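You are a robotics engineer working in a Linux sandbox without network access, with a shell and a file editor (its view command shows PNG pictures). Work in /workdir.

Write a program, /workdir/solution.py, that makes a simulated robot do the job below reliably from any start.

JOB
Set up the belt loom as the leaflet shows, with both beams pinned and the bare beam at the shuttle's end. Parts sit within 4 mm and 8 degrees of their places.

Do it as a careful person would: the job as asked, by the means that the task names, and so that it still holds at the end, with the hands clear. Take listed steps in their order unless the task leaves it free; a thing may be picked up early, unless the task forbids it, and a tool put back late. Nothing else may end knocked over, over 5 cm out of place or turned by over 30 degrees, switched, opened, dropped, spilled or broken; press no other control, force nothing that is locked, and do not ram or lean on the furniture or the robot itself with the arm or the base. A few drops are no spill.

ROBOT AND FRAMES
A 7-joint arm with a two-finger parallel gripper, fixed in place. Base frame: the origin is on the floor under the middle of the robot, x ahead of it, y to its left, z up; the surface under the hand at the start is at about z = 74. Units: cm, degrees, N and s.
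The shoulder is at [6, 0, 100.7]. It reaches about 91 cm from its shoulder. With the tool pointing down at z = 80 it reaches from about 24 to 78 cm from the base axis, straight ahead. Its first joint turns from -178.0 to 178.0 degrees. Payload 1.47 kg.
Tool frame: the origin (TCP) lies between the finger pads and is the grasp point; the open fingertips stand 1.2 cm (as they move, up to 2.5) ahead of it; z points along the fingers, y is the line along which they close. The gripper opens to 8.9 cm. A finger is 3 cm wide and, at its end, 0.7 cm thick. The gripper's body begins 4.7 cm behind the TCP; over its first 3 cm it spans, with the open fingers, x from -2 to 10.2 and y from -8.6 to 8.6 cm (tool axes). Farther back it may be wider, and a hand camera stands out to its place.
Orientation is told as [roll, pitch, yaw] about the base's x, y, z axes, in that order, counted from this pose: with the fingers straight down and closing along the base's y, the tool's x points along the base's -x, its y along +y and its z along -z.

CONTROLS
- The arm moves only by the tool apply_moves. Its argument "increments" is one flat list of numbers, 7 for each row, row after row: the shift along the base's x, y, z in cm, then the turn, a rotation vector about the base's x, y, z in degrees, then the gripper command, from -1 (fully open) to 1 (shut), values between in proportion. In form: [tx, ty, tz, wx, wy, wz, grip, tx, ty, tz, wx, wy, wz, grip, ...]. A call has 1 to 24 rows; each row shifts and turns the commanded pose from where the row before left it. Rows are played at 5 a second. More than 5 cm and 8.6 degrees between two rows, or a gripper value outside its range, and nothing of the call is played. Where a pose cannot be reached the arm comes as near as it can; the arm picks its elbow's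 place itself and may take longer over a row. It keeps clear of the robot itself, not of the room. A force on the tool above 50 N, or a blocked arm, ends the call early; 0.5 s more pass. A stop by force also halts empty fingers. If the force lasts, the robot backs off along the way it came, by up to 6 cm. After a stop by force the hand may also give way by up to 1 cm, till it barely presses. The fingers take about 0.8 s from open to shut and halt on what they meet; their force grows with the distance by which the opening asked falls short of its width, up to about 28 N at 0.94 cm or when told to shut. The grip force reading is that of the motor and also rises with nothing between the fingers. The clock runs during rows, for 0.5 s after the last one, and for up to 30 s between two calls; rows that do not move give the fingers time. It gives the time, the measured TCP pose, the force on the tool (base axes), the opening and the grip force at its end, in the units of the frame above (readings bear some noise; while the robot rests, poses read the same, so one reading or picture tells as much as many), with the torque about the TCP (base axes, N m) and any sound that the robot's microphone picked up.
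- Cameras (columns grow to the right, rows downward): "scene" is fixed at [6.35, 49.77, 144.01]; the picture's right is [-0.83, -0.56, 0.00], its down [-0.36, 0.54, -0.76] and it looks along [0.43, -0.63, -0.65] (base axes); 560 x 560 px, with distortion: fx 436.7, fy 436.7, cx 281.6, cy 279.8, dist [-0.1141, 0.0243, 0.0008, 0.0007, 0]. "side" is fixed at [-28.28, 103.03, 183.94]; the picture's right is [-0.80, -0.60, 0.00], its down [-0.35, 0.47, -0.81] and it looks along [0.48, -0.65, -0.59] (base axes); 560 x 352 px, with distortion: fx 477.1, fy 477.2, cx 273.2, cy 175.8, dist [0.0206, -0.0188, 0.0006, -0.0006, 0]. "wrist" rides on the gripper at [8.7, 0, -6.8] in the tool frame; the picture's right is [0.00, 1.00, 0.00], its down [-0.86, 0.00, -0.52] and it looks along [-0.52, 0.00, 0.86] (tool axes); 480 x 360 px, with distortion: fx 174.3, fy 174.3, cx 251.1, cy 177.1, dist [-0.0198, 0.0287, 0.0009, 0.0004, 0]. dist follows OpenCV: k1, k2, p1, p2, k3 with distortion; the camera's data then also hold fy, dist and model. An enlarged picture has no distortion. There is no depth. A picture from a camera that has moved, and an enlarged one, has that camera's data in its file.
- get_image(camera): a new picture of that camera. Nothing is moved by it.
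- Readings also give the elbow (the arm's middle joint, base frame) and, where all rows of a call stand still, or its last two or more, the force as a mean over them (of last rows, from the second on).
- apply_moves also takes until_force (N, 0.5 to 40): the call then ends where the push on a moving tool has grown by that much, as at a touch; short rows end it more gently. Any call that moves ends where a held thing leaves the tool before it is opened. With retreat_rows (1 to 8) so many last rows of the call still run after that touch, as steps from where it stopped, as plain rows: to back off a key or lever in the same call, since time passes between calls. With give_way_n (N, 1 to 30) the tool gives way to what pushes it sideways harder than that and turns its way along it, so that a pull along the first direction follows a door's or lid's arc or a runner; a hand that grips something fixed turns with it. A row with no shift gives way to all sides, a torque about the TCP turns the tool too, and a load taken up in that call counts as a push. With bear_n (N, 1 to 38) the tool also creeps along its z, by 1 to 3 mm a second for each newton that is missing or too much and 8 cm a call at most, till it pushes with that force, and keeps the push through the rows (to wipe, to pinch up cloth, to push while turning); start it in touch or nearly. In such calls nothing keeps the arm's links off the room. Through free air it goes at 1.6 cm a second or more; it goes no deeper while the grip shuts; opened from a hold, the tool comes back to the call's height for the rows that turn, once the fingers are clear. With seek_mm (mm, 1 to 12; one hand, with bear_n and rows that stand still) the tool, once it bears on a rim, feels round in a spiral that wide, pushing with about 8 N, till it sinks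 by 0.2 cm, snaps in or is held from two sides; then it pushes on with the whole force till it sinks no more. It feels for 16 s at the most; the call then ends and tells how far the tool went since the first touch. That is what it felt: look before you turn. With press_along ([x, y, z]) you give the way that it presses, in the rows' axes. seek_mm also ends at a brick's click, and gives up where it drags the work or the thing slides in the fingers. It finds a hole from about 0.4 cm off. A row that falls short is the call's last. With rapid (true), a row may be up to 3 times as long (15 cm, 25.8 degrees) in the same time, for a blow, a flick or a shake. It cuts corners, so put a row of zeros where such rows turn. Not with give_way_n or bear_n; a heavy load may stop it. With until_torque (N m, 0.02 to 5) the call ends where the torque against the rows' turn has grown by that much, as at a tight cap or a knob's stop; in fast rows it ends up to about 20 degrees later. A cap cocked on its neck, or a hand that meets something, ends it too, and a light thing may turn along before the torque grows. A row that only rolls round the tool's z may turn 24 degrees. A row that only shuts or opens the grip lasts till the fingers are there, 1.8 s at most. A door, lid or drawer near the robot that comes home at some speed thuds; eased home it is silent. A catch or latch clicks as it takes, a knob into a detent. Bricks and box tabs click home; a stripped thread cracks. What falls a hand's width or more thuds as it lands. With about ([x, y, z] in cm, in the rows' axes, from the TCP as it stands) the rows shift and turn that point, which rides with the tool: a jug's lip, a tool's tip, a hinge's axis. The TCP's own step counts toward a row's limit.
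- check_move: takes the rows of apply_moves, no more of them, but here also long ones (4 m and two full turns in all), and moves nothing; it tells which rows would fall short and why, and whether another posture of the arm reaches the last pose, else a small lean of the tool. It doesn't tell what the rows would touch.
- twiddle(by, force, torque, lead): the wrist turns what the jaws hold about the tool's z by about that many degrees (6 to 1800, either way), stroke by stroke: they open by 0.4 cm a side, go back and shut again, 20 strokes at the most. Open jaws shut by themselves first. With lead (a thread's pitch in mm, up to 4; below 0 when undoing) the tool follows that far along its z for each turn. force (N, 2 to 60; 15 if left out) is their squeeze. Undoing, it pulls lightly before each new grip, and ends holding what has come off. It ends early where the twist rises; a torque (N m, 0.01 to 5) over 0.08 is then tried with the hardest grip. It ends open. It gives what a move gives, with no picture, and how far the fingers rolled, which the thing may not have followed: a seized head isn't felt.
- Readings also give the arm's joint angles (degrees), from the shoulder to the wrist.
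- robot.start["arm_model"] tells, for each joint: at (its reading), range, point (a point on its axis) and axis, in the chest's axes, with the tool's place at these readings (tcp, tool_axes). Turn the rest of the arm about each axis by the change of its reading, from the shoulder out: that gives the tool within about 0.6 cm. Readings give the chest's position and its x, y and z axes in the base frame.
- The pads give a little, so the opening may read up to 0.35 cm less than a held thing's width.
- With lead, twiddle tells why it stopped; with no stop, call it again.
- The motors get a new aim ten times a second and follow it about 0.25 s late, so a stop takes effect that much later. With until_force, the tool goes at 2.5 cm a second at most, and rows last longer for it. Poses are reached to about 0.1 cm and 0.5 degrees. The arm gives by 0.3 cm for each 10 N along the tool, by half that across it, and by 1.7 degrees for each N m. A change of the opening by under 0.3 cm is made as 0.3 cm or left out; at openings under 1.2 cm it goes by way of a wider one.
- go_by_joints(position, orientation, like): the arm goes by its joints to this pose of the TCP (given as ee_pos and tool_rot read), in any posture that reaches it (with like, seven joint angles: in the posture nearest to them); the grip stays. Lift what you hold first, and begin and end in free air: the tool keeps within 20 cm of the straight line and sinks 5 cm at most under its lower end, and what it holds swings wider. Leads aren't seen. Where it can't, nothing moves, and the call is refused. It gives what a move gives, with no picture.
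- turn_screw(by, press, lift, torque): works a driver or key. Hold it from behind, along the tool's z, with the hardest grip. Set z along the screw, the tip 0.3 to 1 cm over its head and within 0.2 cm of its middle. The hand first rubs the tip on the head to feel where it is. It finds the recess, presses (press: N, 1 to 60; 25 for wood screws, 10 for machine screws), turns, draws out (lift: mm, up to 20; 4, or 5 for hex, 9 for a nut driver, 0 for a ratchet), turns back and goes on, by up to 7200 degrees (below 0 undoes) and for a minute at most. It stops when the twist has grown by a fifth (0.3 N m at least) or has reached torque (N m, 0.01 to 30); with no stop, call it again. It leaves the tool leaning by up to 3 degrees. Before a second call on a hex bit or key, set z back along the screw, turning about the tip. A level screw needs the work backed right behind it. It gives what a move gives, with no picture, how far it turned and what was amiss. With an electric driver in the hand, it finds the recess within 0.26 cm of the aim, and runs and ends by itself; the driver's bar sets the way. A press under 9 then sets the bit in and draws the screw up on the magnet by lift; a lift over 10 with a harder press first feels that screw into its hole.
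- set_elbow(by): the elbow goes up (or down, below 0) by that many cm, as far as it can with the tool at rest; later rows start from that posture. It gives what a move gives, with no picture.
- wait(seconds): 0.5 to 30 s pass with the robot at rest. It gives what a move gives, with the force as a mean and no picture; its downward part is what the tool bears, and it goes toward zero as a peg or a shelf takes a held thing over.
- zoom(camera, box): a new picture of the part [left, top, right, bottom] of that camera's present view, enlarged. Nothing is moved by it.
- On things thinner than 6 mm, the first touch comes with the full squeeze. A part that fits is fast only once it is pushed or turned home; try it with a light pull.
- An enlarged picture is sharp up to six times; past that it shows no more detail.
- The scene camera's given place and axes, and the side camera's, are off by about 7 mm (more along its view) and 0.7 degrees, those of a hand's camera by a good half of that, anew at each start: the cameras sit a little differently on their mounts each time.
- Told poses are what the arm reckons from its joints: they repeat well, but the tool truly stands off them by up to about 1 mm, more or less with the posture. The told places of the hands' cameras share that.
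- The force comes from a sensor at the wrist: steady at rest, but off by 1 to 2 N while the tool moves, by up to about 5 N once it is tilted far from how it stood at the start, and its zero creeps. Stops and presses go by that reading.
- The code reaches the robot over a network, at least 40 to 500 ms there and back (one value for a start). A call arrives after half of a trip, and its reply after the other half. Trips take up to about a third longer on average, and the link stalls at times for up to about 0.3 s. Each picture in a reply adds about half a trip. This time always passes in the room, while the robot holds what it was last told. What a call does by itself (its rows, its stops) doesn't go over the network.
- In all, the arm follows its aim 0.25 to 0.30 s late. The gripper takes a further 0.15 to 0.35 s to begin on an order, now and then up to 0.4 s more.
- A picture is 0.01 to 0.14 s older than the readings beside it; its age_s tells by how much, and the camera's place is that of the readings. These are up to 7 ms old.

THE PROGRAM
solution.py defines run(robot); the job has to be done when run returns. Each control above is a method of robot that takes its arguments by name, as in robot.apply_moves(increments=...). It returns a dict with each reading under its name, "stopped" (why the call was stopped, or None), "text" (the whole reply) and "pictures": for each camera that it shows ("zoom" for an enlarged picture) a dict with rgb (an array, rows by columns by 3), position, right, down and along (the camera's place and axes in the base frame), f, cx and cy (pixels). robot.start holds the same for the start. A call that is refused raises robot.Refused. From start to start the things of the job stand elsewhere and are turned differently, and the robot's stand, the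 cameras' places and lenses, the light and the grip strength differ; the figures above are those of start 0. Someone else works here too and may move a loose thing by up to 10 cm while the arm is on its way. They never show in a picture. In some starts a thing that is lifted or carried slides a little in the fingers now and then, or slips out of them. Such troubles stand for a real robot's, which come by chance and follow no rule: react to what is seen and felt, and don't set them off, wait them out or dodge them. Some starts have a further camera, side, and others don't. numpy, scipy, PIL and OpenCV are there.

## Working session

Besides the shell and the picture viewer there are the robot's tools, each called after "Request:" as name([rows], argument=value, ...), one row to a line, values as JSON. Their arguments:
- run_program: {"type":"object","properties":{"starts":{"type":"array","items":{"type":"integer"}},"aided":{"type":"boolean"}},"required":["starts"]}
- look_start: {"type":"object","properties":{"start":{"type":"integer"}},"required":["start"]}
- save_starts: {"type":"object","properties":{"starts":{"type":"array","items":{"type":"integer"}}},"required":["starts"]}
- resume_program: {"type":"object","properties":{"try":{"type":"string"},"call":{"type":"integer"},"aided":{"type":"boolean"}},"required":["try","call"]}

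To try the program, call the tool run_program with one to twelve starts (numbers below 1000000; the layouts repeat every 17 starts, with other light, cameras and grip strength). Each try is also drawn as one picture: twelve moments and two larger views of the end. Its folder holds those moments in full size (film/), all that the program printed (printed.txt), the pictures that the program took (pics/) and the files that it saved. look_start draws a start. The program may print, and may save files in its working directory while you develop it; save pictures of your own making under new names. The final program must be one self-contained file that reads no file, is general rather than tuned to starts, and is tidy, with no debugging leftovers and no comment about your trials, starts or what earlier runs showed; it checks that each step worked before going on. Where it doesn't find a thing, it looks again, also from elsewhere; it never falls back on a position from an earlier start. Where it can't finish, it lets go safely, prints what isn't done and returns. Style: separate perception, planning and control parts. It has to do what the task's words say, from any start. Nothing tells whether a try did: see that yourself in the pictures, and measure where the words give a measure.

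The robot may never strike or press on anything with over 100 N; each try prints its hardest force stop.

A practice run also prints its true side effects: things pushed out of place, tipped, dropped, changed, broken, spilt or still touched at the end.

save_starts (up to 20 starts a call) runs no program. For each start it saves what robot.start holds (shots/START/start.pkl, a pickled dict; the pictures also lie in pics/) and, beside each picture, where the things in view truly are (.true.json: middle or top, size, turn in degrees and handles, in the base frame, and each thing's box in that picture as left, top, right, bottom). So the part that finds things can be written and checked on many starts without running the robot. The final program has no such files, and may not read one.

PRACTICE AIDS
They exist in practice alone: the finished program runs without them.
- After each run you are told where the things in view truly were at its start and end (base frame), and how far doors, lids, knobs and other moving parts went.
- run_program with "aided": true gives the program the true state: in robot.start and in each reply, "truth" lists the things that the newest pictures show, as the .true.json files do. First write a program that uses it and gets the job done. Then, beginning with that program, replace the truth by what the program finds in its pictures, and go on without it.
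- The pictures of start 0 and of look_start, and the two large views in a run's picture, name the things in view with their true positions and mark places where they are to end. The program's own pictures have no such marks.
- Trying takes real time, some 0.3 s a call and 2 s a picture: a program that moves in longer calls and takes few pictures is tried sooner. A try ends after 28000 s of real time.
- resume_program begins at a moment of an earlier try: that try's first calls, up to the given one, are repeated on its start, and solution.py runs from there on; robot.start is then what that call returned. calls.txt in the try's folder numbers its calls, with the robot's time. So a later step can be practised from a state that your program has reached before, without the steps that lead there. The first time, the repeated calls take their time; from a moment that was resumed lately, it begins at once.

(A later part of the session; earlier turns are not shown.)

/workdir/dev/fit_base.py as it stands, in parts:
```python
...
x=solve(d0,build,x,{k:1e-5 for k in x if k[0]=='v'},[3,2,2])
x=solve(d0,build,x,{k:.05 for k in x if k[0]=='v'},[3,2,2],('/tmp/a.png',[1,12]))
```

View /workdir/runs/039_start103/film.png

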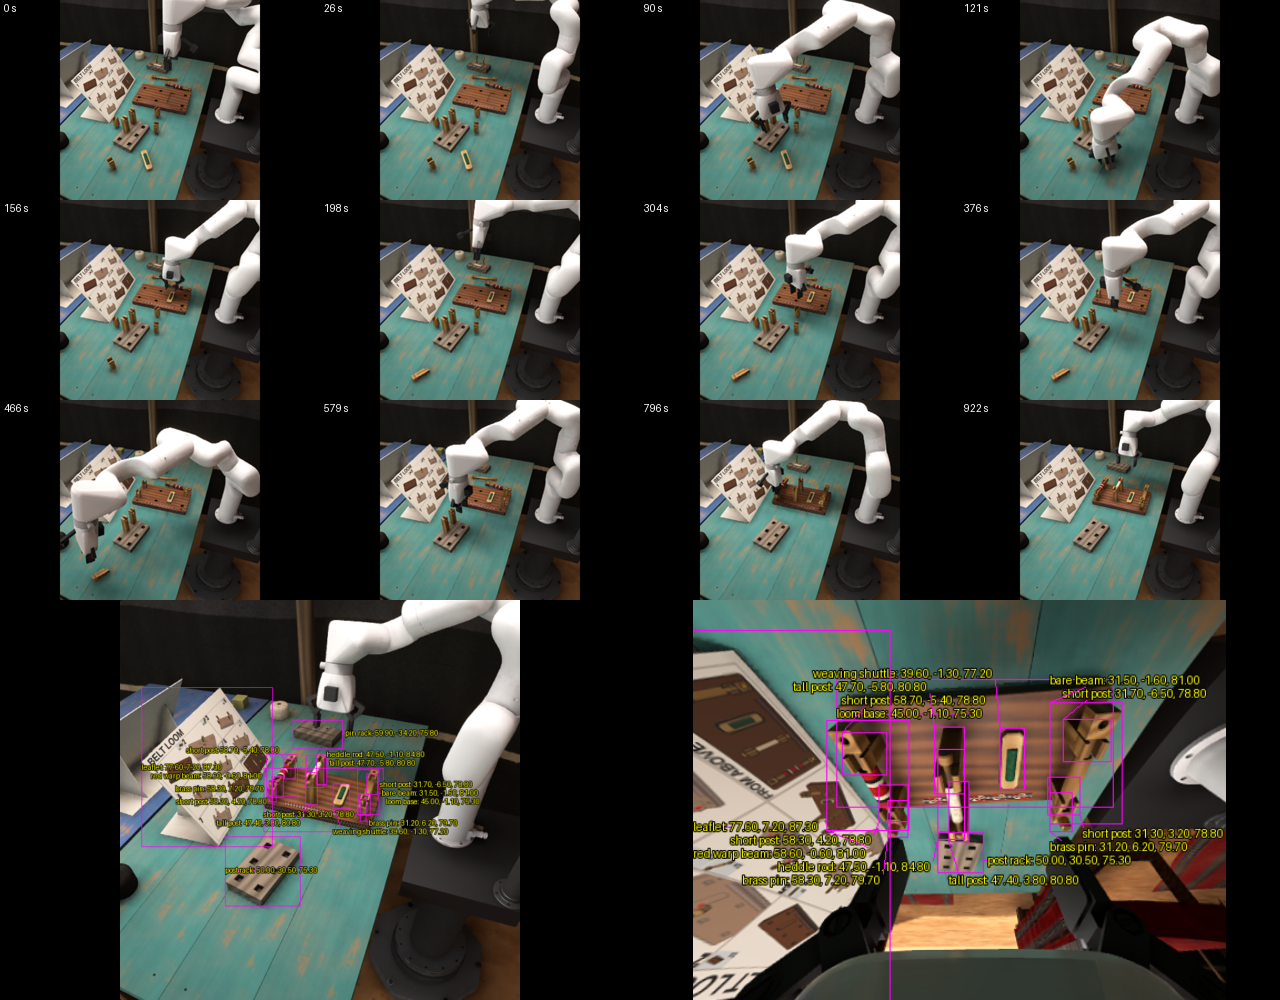

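```bash
cd /workdir && awk '$2>150 && $2<205' runs/039_start103/calls.txt | cut -c1-200; ls runs/039_start103/pics | grep png | tr '\n' ' '
```

```text
71 150.8 s apply_moves
72 152.8 s apply_moves
73 154.8 s apply_moves
74 155.2 s zoom
75 155.8 s zoom
76 158.1 s apply_moves
77 159.7 s apply_moves
78 162.6 s go_by_joints
79 163.0 s zoom
80 164.7 s apply_moves
81 165.0 s zoom
82 166.7 s apply_moves
83 167.1 s zoom
84 170.1 s apply_moves
85 171.2 s apply_moves
86 173.0 s apply_moves
87 174.7 s apply_moves
88 176.8 s apply_moves
89 178.7 s apply_moves
90 179.9 s apply_moves
91 182.0 s apply_moves
92 185.3 s go_by_joints
93 185.7 s zoom
94 187.8 s go_by_joints
95 188.2 s zoom
96 191.3 s go_by_joints
97 191.7 s zoom
98 194.2 s go_by_joints
99 194.6 s zoom
100 197.7 s go_by_joints
101 198.1 s zoom
102 200.5 s go_by_joints
103 200.9 s zoom
104 204.1 s go_by_joints
105 204.6 s zoom
000_scene.png 000_side.png 000_wrist.png 005_zoom.png 007_zoom.png 010_zoom.png 012_zoom.png 015_zoom.png 017_zoom.png 020_zoom.png 022_zoom.png 025_zoom.png 029_zoom.png 031_zoom.png 034_zoom.png 038_zoom.png 041_zoom.png 043_zoom.png 047_zoom.png 050_zoom.png 052_zoom.png 058_zoom.png 060_zoom.png 070_zoom.png 072_zoom.png 073_zoom.png 075_zoom.png 076_zoom.png 091_zoom.png 092_zoom.png 097_zoom.png 100_zoom.png 102_zoom.png 114_zoom.png 116_zoom.png 118_zoom.png 120_zoom.png 123_zoom.png 125_zoom.png 127_zoom.png 129_zoom.png 132_zoom.png 136_zoom.png 138_zoom.png 140_zoom.png 146_zoom.png 148_zoom.png 151_zoom.png 154_zoom.png 156_zoom.png 158_zoom.png 162_zoom.png 164_zoom.png 166_zoom.png 171_zoom.png 173_zoom.png 182_zoom.png 184_zoom.png 185_zoom.png 187_zoom.png 188_zoom.png 203_zoom.png 204_zoom.png 209_zoom.png 211_zoom.png 213_zoom.png 222_zoom.png 224_zoom.png 225_zoom.png 227_zoom.png 228_zoom.png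 242_zoom.png 243_zoom.png 247_zoom.png 249_zoom.png 252_zoom.png 260_zoom.png 262_zoom.png 263_zoom.png 265_zoom.png 266_zoom.png 275_zoom.png 276_zoom.png 281_zoom.png 283_zoom.png 285_zoom.png 293_zoom.png 295_zoom.png 301_zoom.png 305_zoom.png 307_zoom.png 309_zoom.png 318_zoom.png 320_zoom.png 321_zoom.png 323_zoom.png 324_zoom.png 340_zoom.png 341_zoom.png 346_zoom.png 348_zoom.png 350_zoom.png 358_zoom.png 360_zoom.png 361_zoom.png 363_zoom.png 364_zoom.png 372_zoom.png 373_zoom.png 377_zoom.png 379_zoom.png 381_zoom.png 389_zoom.png 392_zoom.png 393_zoom.png 395_zoom.png 396_zoom.png 402_zoom.png 403_zoom.png 406_zoom.png 408_zoom.png 410_zoom.png 419_zoom.png 421_zoom.png 422_zoom.png 424_zoom.png 425_zoom.png 431_zoom.png 432_zoom.png 436_zoom.png 438_zoom.png 440_zoom.png 449_zoom.png 451_zoom.png 452_zoom.png 454_zoom.png 455_zoom.png 461_zoom.png 462_zoom.png 467_zoom.png 469_zoom.png 471_zoom.png 479_zoom.png 481_zoom.png 482_zoom.png 484_zoom.png 485_zoom.png 492_zoom.png 498_zoom.png 499_zoom.png 502_zoom.png 504_zoom.png 506_zoom.png 514_zoom.png 516_zoom.png 517_zoom.png 519_zoom.png 520_zoom.png 531_zoom.png 536_zoom.png 537_zoom.png 540_zoom.png 542_zoom.png 544_zoom.png 554_zoom.png 556_zoom.png 557_zoom.png 559_zoom.png 560_zoom.png 573_zoom.png 574_zoom.png 577_zoom.png 579_zoom.png 581_zoom.png 
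```

View /workdir/runs/039_start104/film.png

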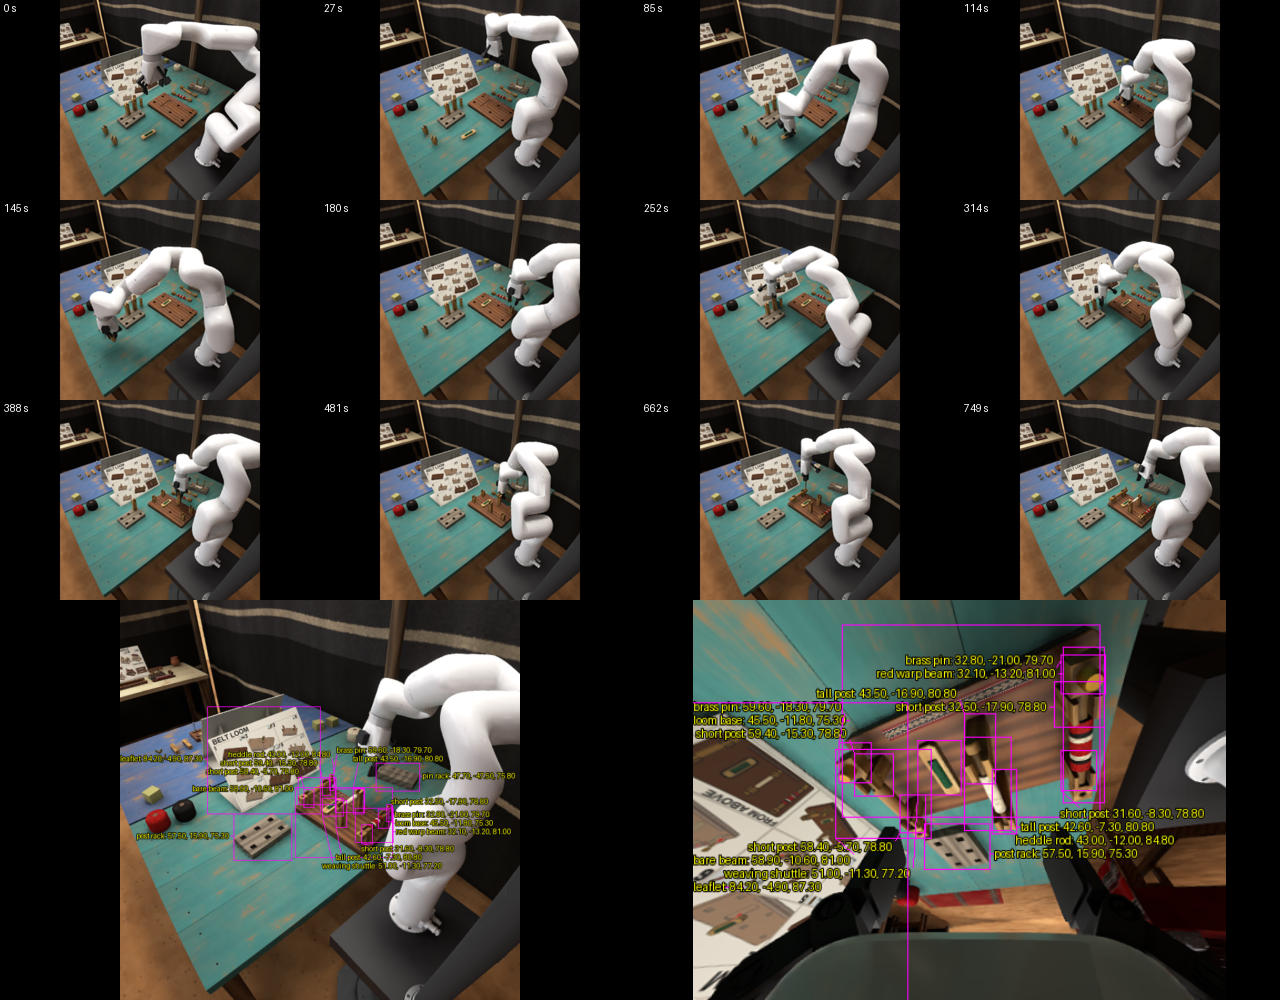

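View /workdir/runs/039_start106/film.png

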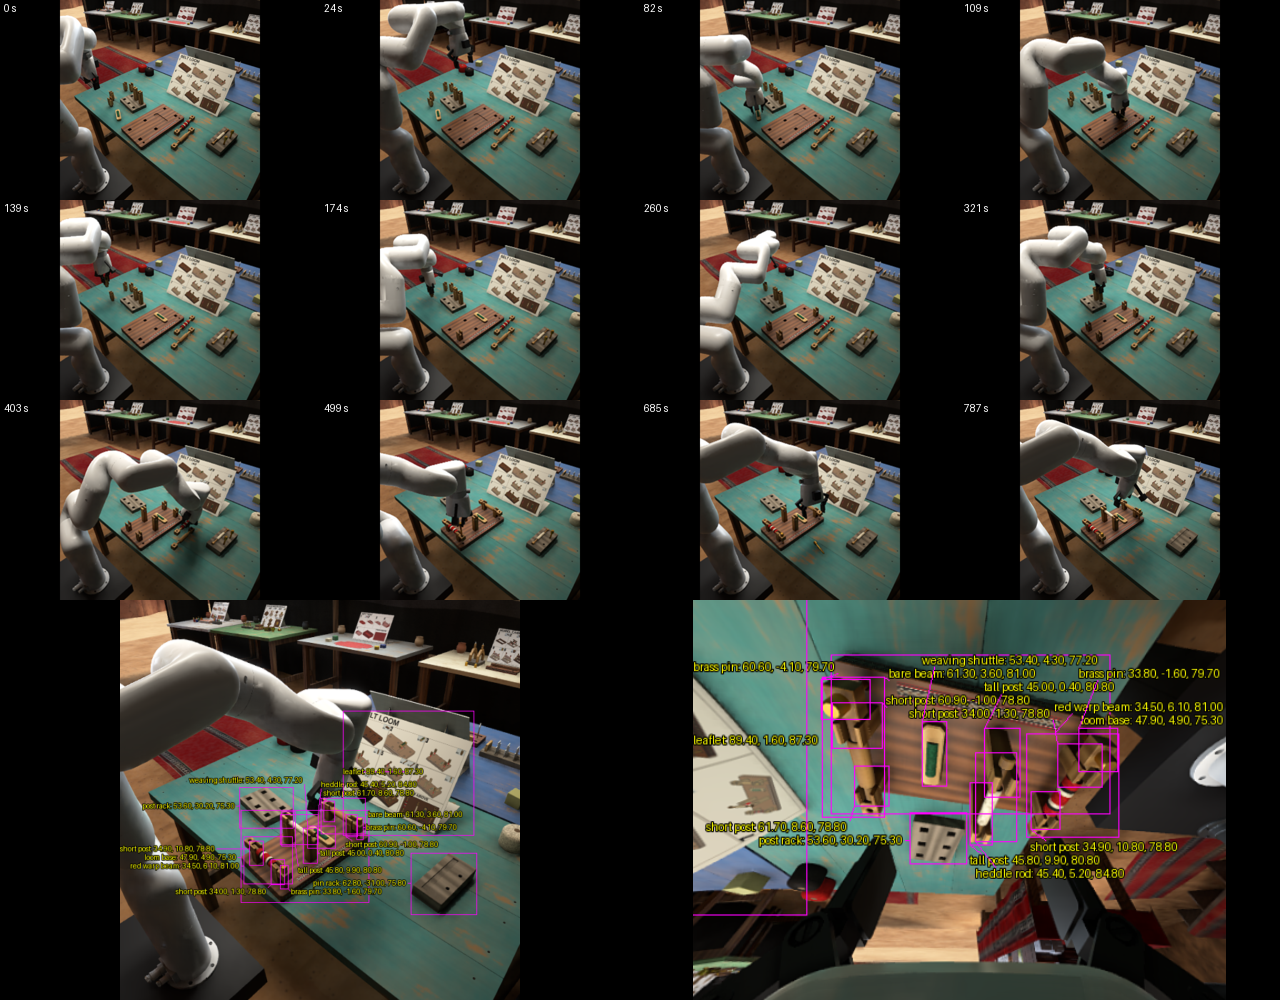

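View /workdir/runs/039_start109/film.png

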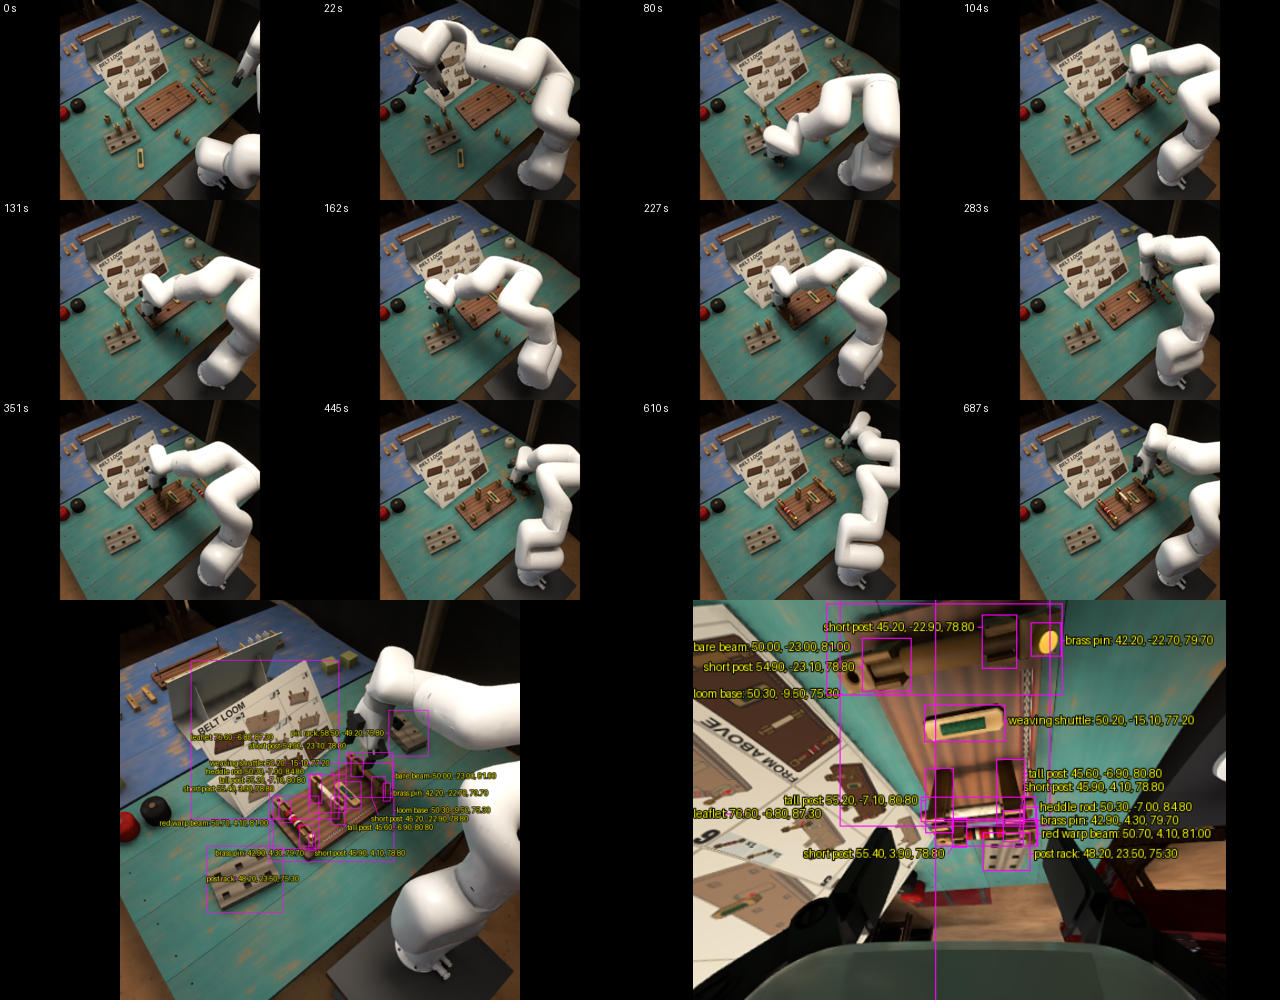

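```bash
cd /workdir && cat > dev/sheet.py <<'E'
import sys,glob,cv2,numpy as np
run,t0,t1=sys.argv[1],float(sys.argv[2]),float(sys.argv[3])
out=sys.argv[4] if len(sys.argv)>4 else '/tmp/a.png'
d=glob.glob(f'/workdir/runs/{run}')[0]
calls=[l.split() for l in open(d+'/calls.txt')]
z=[float(c[1]) for c in calls if len(c)>3 and c[3]=='zoom']
pics=sorted(glob.glob(d+'/pics/*_zoom.png'))
print(len(z),len(pics))
ims=[]
for t,p in zip(z,pics):
    if t0<=t<=t1:
        im=cv2.imread(p)
        if im is None: continue
        s=320/max(im.shape[:2]); im=cv2.resize(im,None,fx=s,fy=s,interpolation=cv2.INTER_AREA)
        c=np.zeros((260,320,3),np.uint8); h=min(260,im.shape[0]); c[:h,:im.shape[1]]=im[:h]
        cv2.putText(c,f'{t:.0f}s',(4,16),0,.55,(0,255,255),2); ims.append(c)
while len(ims)%5: ims.append(np.zeros_like(ims[0]))
cv2.imwrite(out,np.vstack([np.hstack(ims[i:i+5]) for i in range(0,len(ims),5)]))
E
python3 dev/sheet.py 039_start103 160 192 /tmp/a.png
for s in 100 101 102 103 104 105 106 107 108 109; do echo -n "$s: "; awk '{printf "%s", ($4=="zoom"?"z":($4=="go_by_joints"?"G":($4=="apply_moves"?".":"?")))}' runs/039_start$s/calls.txt; echo; done
```

```text
171 171
100: ..GzGzGzGzGzGzGzGzGz.GzGzGz.G.z.z......Gz.zz.zz............zz..Gz.z.z.......Gz.zz.zz........zz..Gz.z.z......Gz.zz.zz..............zz..Gz.z.z........Gz.zz.zz.......zz..Gz.z.z......Gz.zz.zz.........zz..Gz.z.z......Gz.zz.zz.....zz..Gz.z.z......Gz.zz.zz..........zz..Gz.z.z......Gz.zz.zz.....zz..Gz.z.z......Gz.zz.zz.....zz..Gz.z.z......Gz.zz.zz...z....zz.Gz.z.z......Gz.zz.zz...z....zz.Gz.z.z......Gz.zz.zz............zz.GzGzGz
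101: ..GzGzGzGzGzGzGzGzGz.GzGzGz.G.z.z......Gz.zz.zz.......zz..Gz.z.z......Gz.zz.zz..............zz..Gz.z.z......Gz.zz.zz............zz..Gz.z.z......Gz.zz.zz............zz..Gz.z.z......Gz.zz.zz..........zz..Gz.z.z......Gz.zz.zz.......zz..Gz.z.z.......Gz.zz.zz......zz..Gz.z.z......Gz.zz.zz.......zz..Gz.z.z......Gz.zz.zz............zz..Gz.z.z......Gz.zz.zz..z....zz.Gz.z.z......Gz.zz.zz.........z....zz.Gz.z.z......Gz.zz.zz............zz.GzGzGz
102: ..GzGzGzGzGzGzGzGzGz.GzGzGz.G.z.z.........Gz.zz.zz............zz..Gz.z.z......Gz.zz.zz.......zz..Gz.z.z......Gz.zz.zz.....zz..Gz.z.z......Gz.zz.zz........zz..Gz.z.z......Gz.zz.zz............zz..Gz.z.z.......Gz.zz.zz............zz..Gz.z.z......Gz.zz.zz..............zz..Gz.z.z......Gz.zz.zz............zz..Gz.z.z......Gz.zz.zz......zz..Gz.z.z......Gz.zz.zz.........z....zz.Gz.z.z......Gz.zz.zz...z....zz.Gz.z.z.........Gz.zz.zz............zz.GzGzGz
103: ..GzGzGzGzGzGzGzGzGz.GzGzGz.GzGzGz.GzGzGz.G.z.z......Gz.zz.zz............zz..Gz.z.z........GzGzGzGzGzGzGzGzGz.GzGzGz..G.zGzGz.GzGzGz.GzGzGz.G.z.z......Gz.zz.zz.............zz..Gz.z.z......Gz.zz.zz............zz..Gz.z.z......Gz.zz.zz.......zz..Gz.z.z......Gz.z....z..Gz.z.z......Gz.zz.zz..............zz..Gz.z.z......Gz.zz.zz......zz..Gz.z.z......Gz.zz.zz.....zz.Gz.z.z......Gz.zz.zz.....zz..Gz.z.z......Gz.zz.zz.....zz..Gz.z.z......Gz.zz.zz......z....zz.Gz.z.z......Gz.zz.zz.........z....zz.Gz.z.z.......Gz.zz.zz............zz.GzGzGz
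104: ..GzGzGzGzGzGzGzGzGz.GzGzGz.G.z.z......Gz.zz.zz.....zz..Gz.z.z......Gz.zz.zz............zz..Gz.z.z......Gz.zz.zz............zz..Gz.z.z.......Gz.zz.zz..............zz..Gz.z.z......Gz.zz.zz..........zz..Gz.z.z......Gz.zz.zz............zz..Gz.z.z......Gz.zz.zz.........zz.Gz.z.z......Gz.zz.zz.....zz..Gz.z.z......Gz.zz.zz............zz..Gz.z.z.......Gz.zz.zz..z....zz.Gz.z.z......Gz.zz.zz.......z....zz.Gz.z.z......Gz.zz.zz.....zz.GzGzGz
105: ..GzGzGzGzGzGzGzGzGz.GzGzGz.GzGzGz.G.z.z.......Gz.zz.zz............zz..Gz.z.z......Gz.zz.zz.......zz..Gz.z.z.......Gz.zz.zz.......zz..Gz.z.z......Gz.zz.zz.......zz..Gz.z.z......Gz.zz.zz.......zz..Gz.z.z......Gz.zz.zz.....zz.Gz.z.z......Gz.zz.zz...........zz..Gz.z.z......Gz.zz.zz.....zz..Gz.z.z......Gz.zz.zz............zz..Gz.z.z......Gz.zz.zz.....z....zz.Gz.z.z.......Gz.zz.zz...z....zz..GzGzGzGzGzGzGzGzGz..G.z.z......Gz.zz.zz.....zz.GzGzGz
106: ..GzGzGzGzGzGzGzGzGz.GzGzGz.GzGzGz.G.z.z......Gz.zz.zz............zz..Gz.z.z......Gz.zz.zz......zz..Gz.z.z.......Gz.zz.zz.......zz..Gz.z.z......Gz.zz.zz.......zz..Gz.z.z......Gz.zz.zz...........zz..Gz.z.z......Gz.zz.zz........zz..Gz.z.z......Gz.zz.zz............zz..Gz.z.z......Gz.zz.zz......zz..Gz.z.z......Gz.zz.zz.....zz..Gz.z.z......Gz.zz.zz.........z....zz.Gz.z.z......Gz.zz.zz.....z....zz.Gz.z.z......Gz.zz..GzGzGzGzGzGzGzGzGz.GzGzGzGzGzGzGzGzGz.G......GzGzGzGzGzGzGzGzGz.GzGzGz.G.z.z......Gz.zz.zz......z....zz..Gz.z.z......Gz.zz.zz.........zz.GzGzGz
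107: ..GzGzGzGzGzGzGzGzGz.GzGzGz.GzGzGz.G.z.z......Gz.zz.zz.....zz..Gz.z.z......Gz.zz.Gz.zz.zz............zz..Gz.z.z......Gz.zz.zz.............zz..Gz.z.z.......Gz.zz.zz.........zz..Gz.z.z......Gz.zz.zz............zz..Gz.z.z......Gz.zz.zz..............zz..Gz.z.z.......Gz.zz.zz.......zz..Gz.z.z......Gz.zz.zz......zz..Gz.z.z......Gz.zz.zz.....zz..Gz.z.z.......Gz.zz.zz..z....zz.Gz.z.z........Gz.zz.zz..z....zz.Gz.z.z........Gz.zz.zz.........zz.GzGzGz
108: ..GzGzGzGzGzGzGzGzGz.GzGzGz.GzGzGz.G.z.z......Gz.zz.zz........zz..Gz.z.z......Gz.zz.zz.......zz..Gz.z.z......Gz.zz.zz..............zz..Gz.z.z......Gz.zz.zz..............zz..Gz.z.z......Gz.zz.zz..............zz..Gz.z.z......Gz.zz.zz........zz..Gz.z.z......Gz.zz.zz..............zz..Gz.z.z......Gz.zz.zz............zz..Gz.z.z......Gz.zz.zz...........zz..Gz.z.z......Gz.zz.Gz.zz.Gz.zz.zz.........z....zz.Gz.z.z......Gz.zz.zz.........z....zz.Gz.z.z.......Gz.zz.zz.......zz.GzGzGz
109: ..GzGzGzGzGzGzGzGzGz.GzGzGz.GzGzGz.G.z.z......Gz.zz.zz.......zz..Gz.z.z......Gz.zz.zz.............zz..Gz.z.z......Gz.zz.zz............zz..Gz.z.z......Gz.zz.zz.........zz..GGG.z.z.z......GGGz.zz.zz.........zz..Gz.z.z........Gz.zz.zz............zz..Gz.z.z.......Gz.zz.zz.........zz..Gz.z.z...GzGzGzGzGzGzGzGzGz.GzGzGz.G.z.z.......Gz.zz.zz............zz..Gz.z.z......Gz.zz.zz.....zz..Gz.z.z.......Gz.zz.zz........z....zz.Gz.z..GzGzGzGzGzGzGzGzGz.GzGzGz.G.z.z......Gz.zz.zz..z....zz.Gz.z.z......Gz.zz.zz.....zz.GzGzGz
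```

View /tmp/a.png

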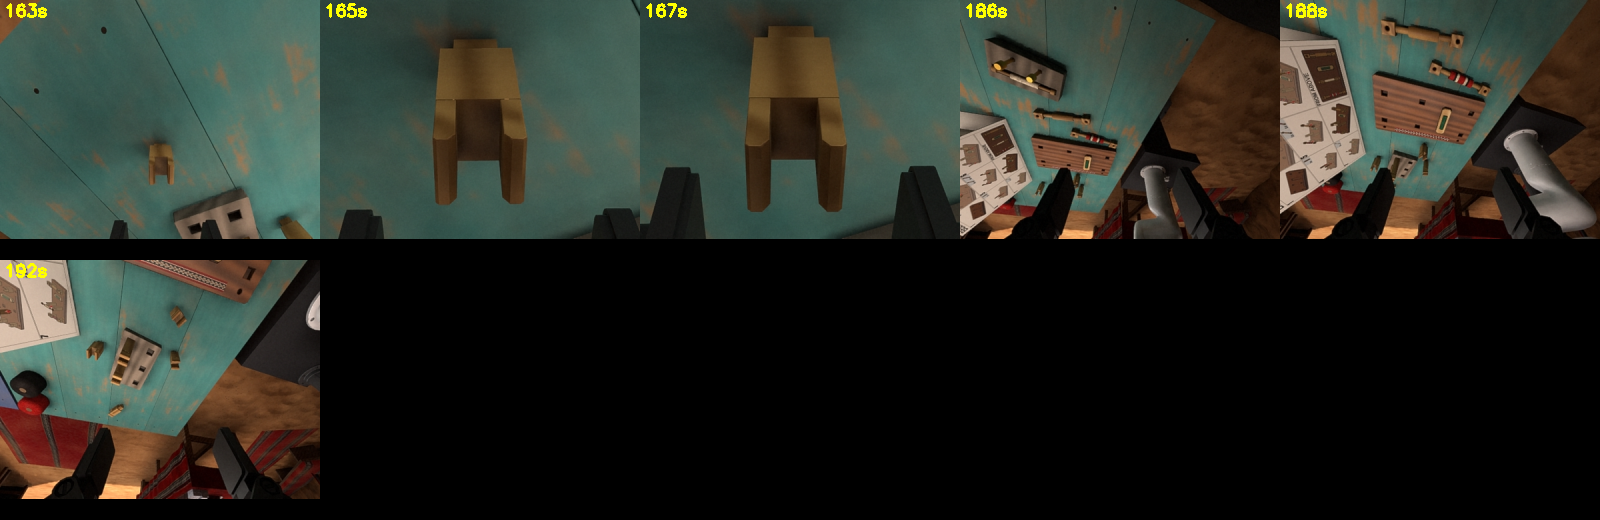

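```bash
cd /workdir && python3 - <<'E'
import re
for s in (104,105,106,107,108,109):
    calls=[l.split() for l in open(f'runs/039_start{s}/calls.txt')]
    st=''.join({'zoom':'z','go_by_joints':'G','apply_moves':'.'}.get(c[3],'?') for c in calls)
    print(s,'surveys',[calls[m.start()][1] for m in re.finditer('(Gz){9}',st)],'relook',[calls[m.start()][1] for m in re.finditer(r'Gz\.zz\.Gz',st)],'long',[(calls[i][1],calls[i+1][1],calls[i+1][3]) for i in range(len(calls)-1) if float(calls[i+1][1])-float(calls[i][1])>9])
E
python3 dev/sheet.py 039_start106 520 570 /tmp/a.png
```

```text
104 surveys ['7.0'] relook [] long [('51.7', '74.4', 'apply_moves')]
105 surveys ['6.0', '532.1'] relook [] long [('35.7', '52.1', 'apply_moves'), ('60.7', '75.5', 'apply_moves'), ('233.1', '250.8', 'apply_moves')]
106 surveys ['6.7', '585.4', '614.2', '657.3'] relook [] long [('37.2', '61.1', 'apply_moves'), ('190.3', '208.2', 'apply_moves')]
107 surveys ['6.4'] relook ['141.0'] long [('37.5', '68.5', 'apply_moves'), ('343.4', '361.2', 'apply_moves')]
108 surveys ['6.2'] relook ['464.4'] long [('34.9', '50.9', 'apply_moves'), ('58.7', '76.2', 'apply_moves'), ('135.1', '146.1', 'apply_moves'), ('299.9', '317.7', 'apply_moves')]
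109 surveys ['4.2', '395.7', '569.0'] relook [] long [('34.0', '49.5', 'apply_moves'), ('58.0', '73.2', 'apply_moves'), ('355.7', '373.4', 'apply_moves')]
185 185
```

View /tmp/a.png

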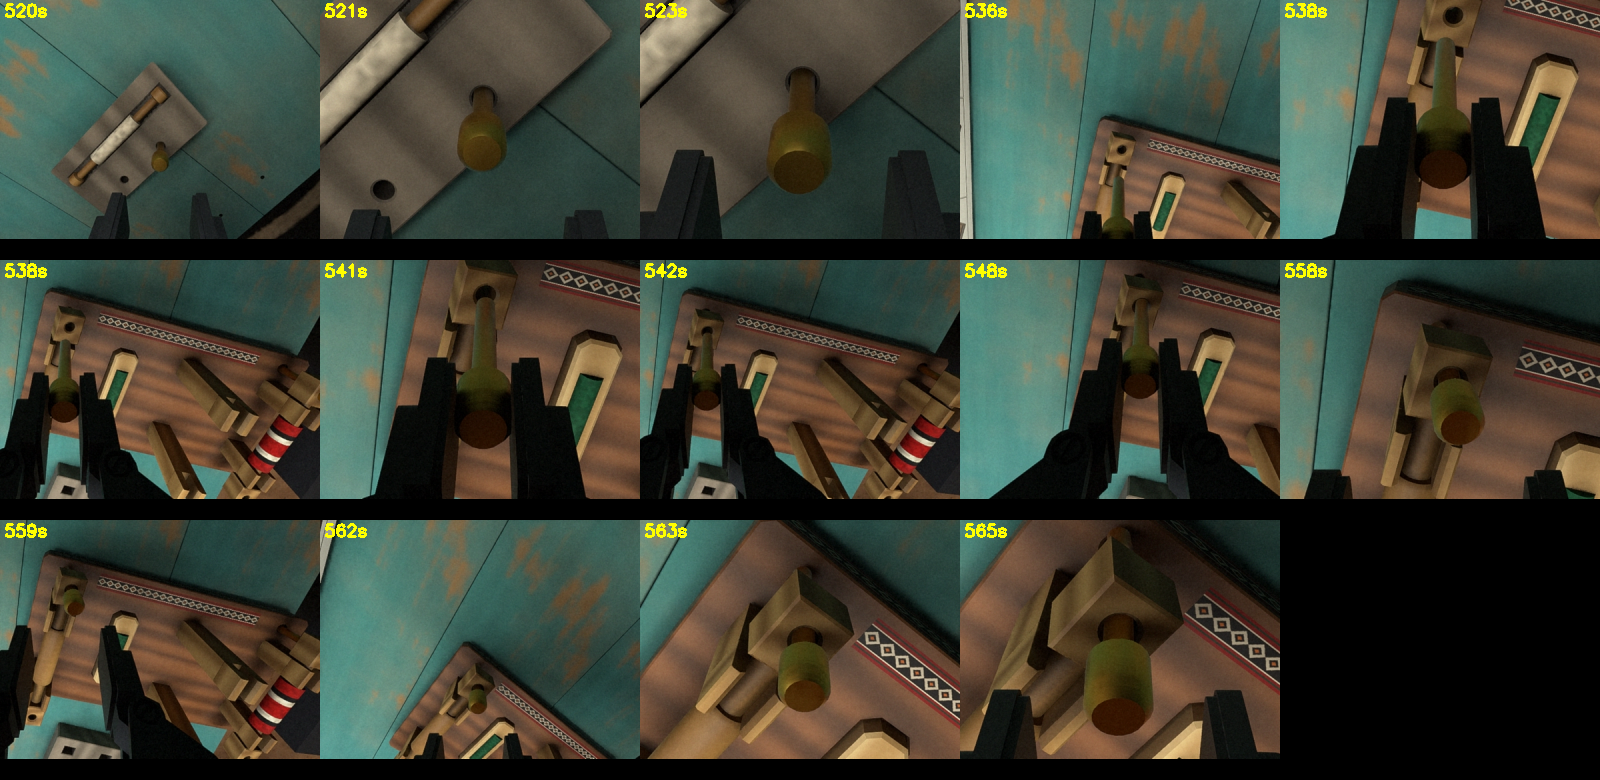

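```bash
cd /workdir && python3 dev/sheet.py 039_start106 570 600 /tmp/a.png; python3 dev/sheet.py 039_start106 680 760 /tmp/b.png; awk '$2>540 && $2<660' runs/039_start106/calls.txt | cut -c1-200 | grep -v -e zoom -e go_by | tr '\n' ';'
```

```text
185 185
185 185
380 541.0 s apply_moves;383 543.6 s apply_moves;384 544.5 s apply_moves;385 545.4 s apply_moves;386 546.3 s apply_moves;387 548.0 s apply_moves;389 550.5 s apply_moves;390 555.1 s apply_moves;391 556.6 s apply_moves;392 558.3 s apply_moves;395 560.1 s apply_moves;398 562.8 s apply_moves;400 564.5 s apply_moves;402 566.3 s apply_moves;403 567.1 s apply_moves;404 568.6 s apply_moves;405 570.1 s apply_moves;406 572.0 s apply_moves;407 573.7 s apply_moves;410 578.3 s apply_moves;413 581.9 s apply_moves;414 583.0 s apply_moves;433 611.0 s apply_moves;452 637.6 s apply_moves;454 645.9 s apply_moves;455 648.7 s apply_moves;456 650.2 s apply_moves;457 651.9 s apply_moves;458 653.6 s apply_moves;459 654.5 s apply_moves;
```

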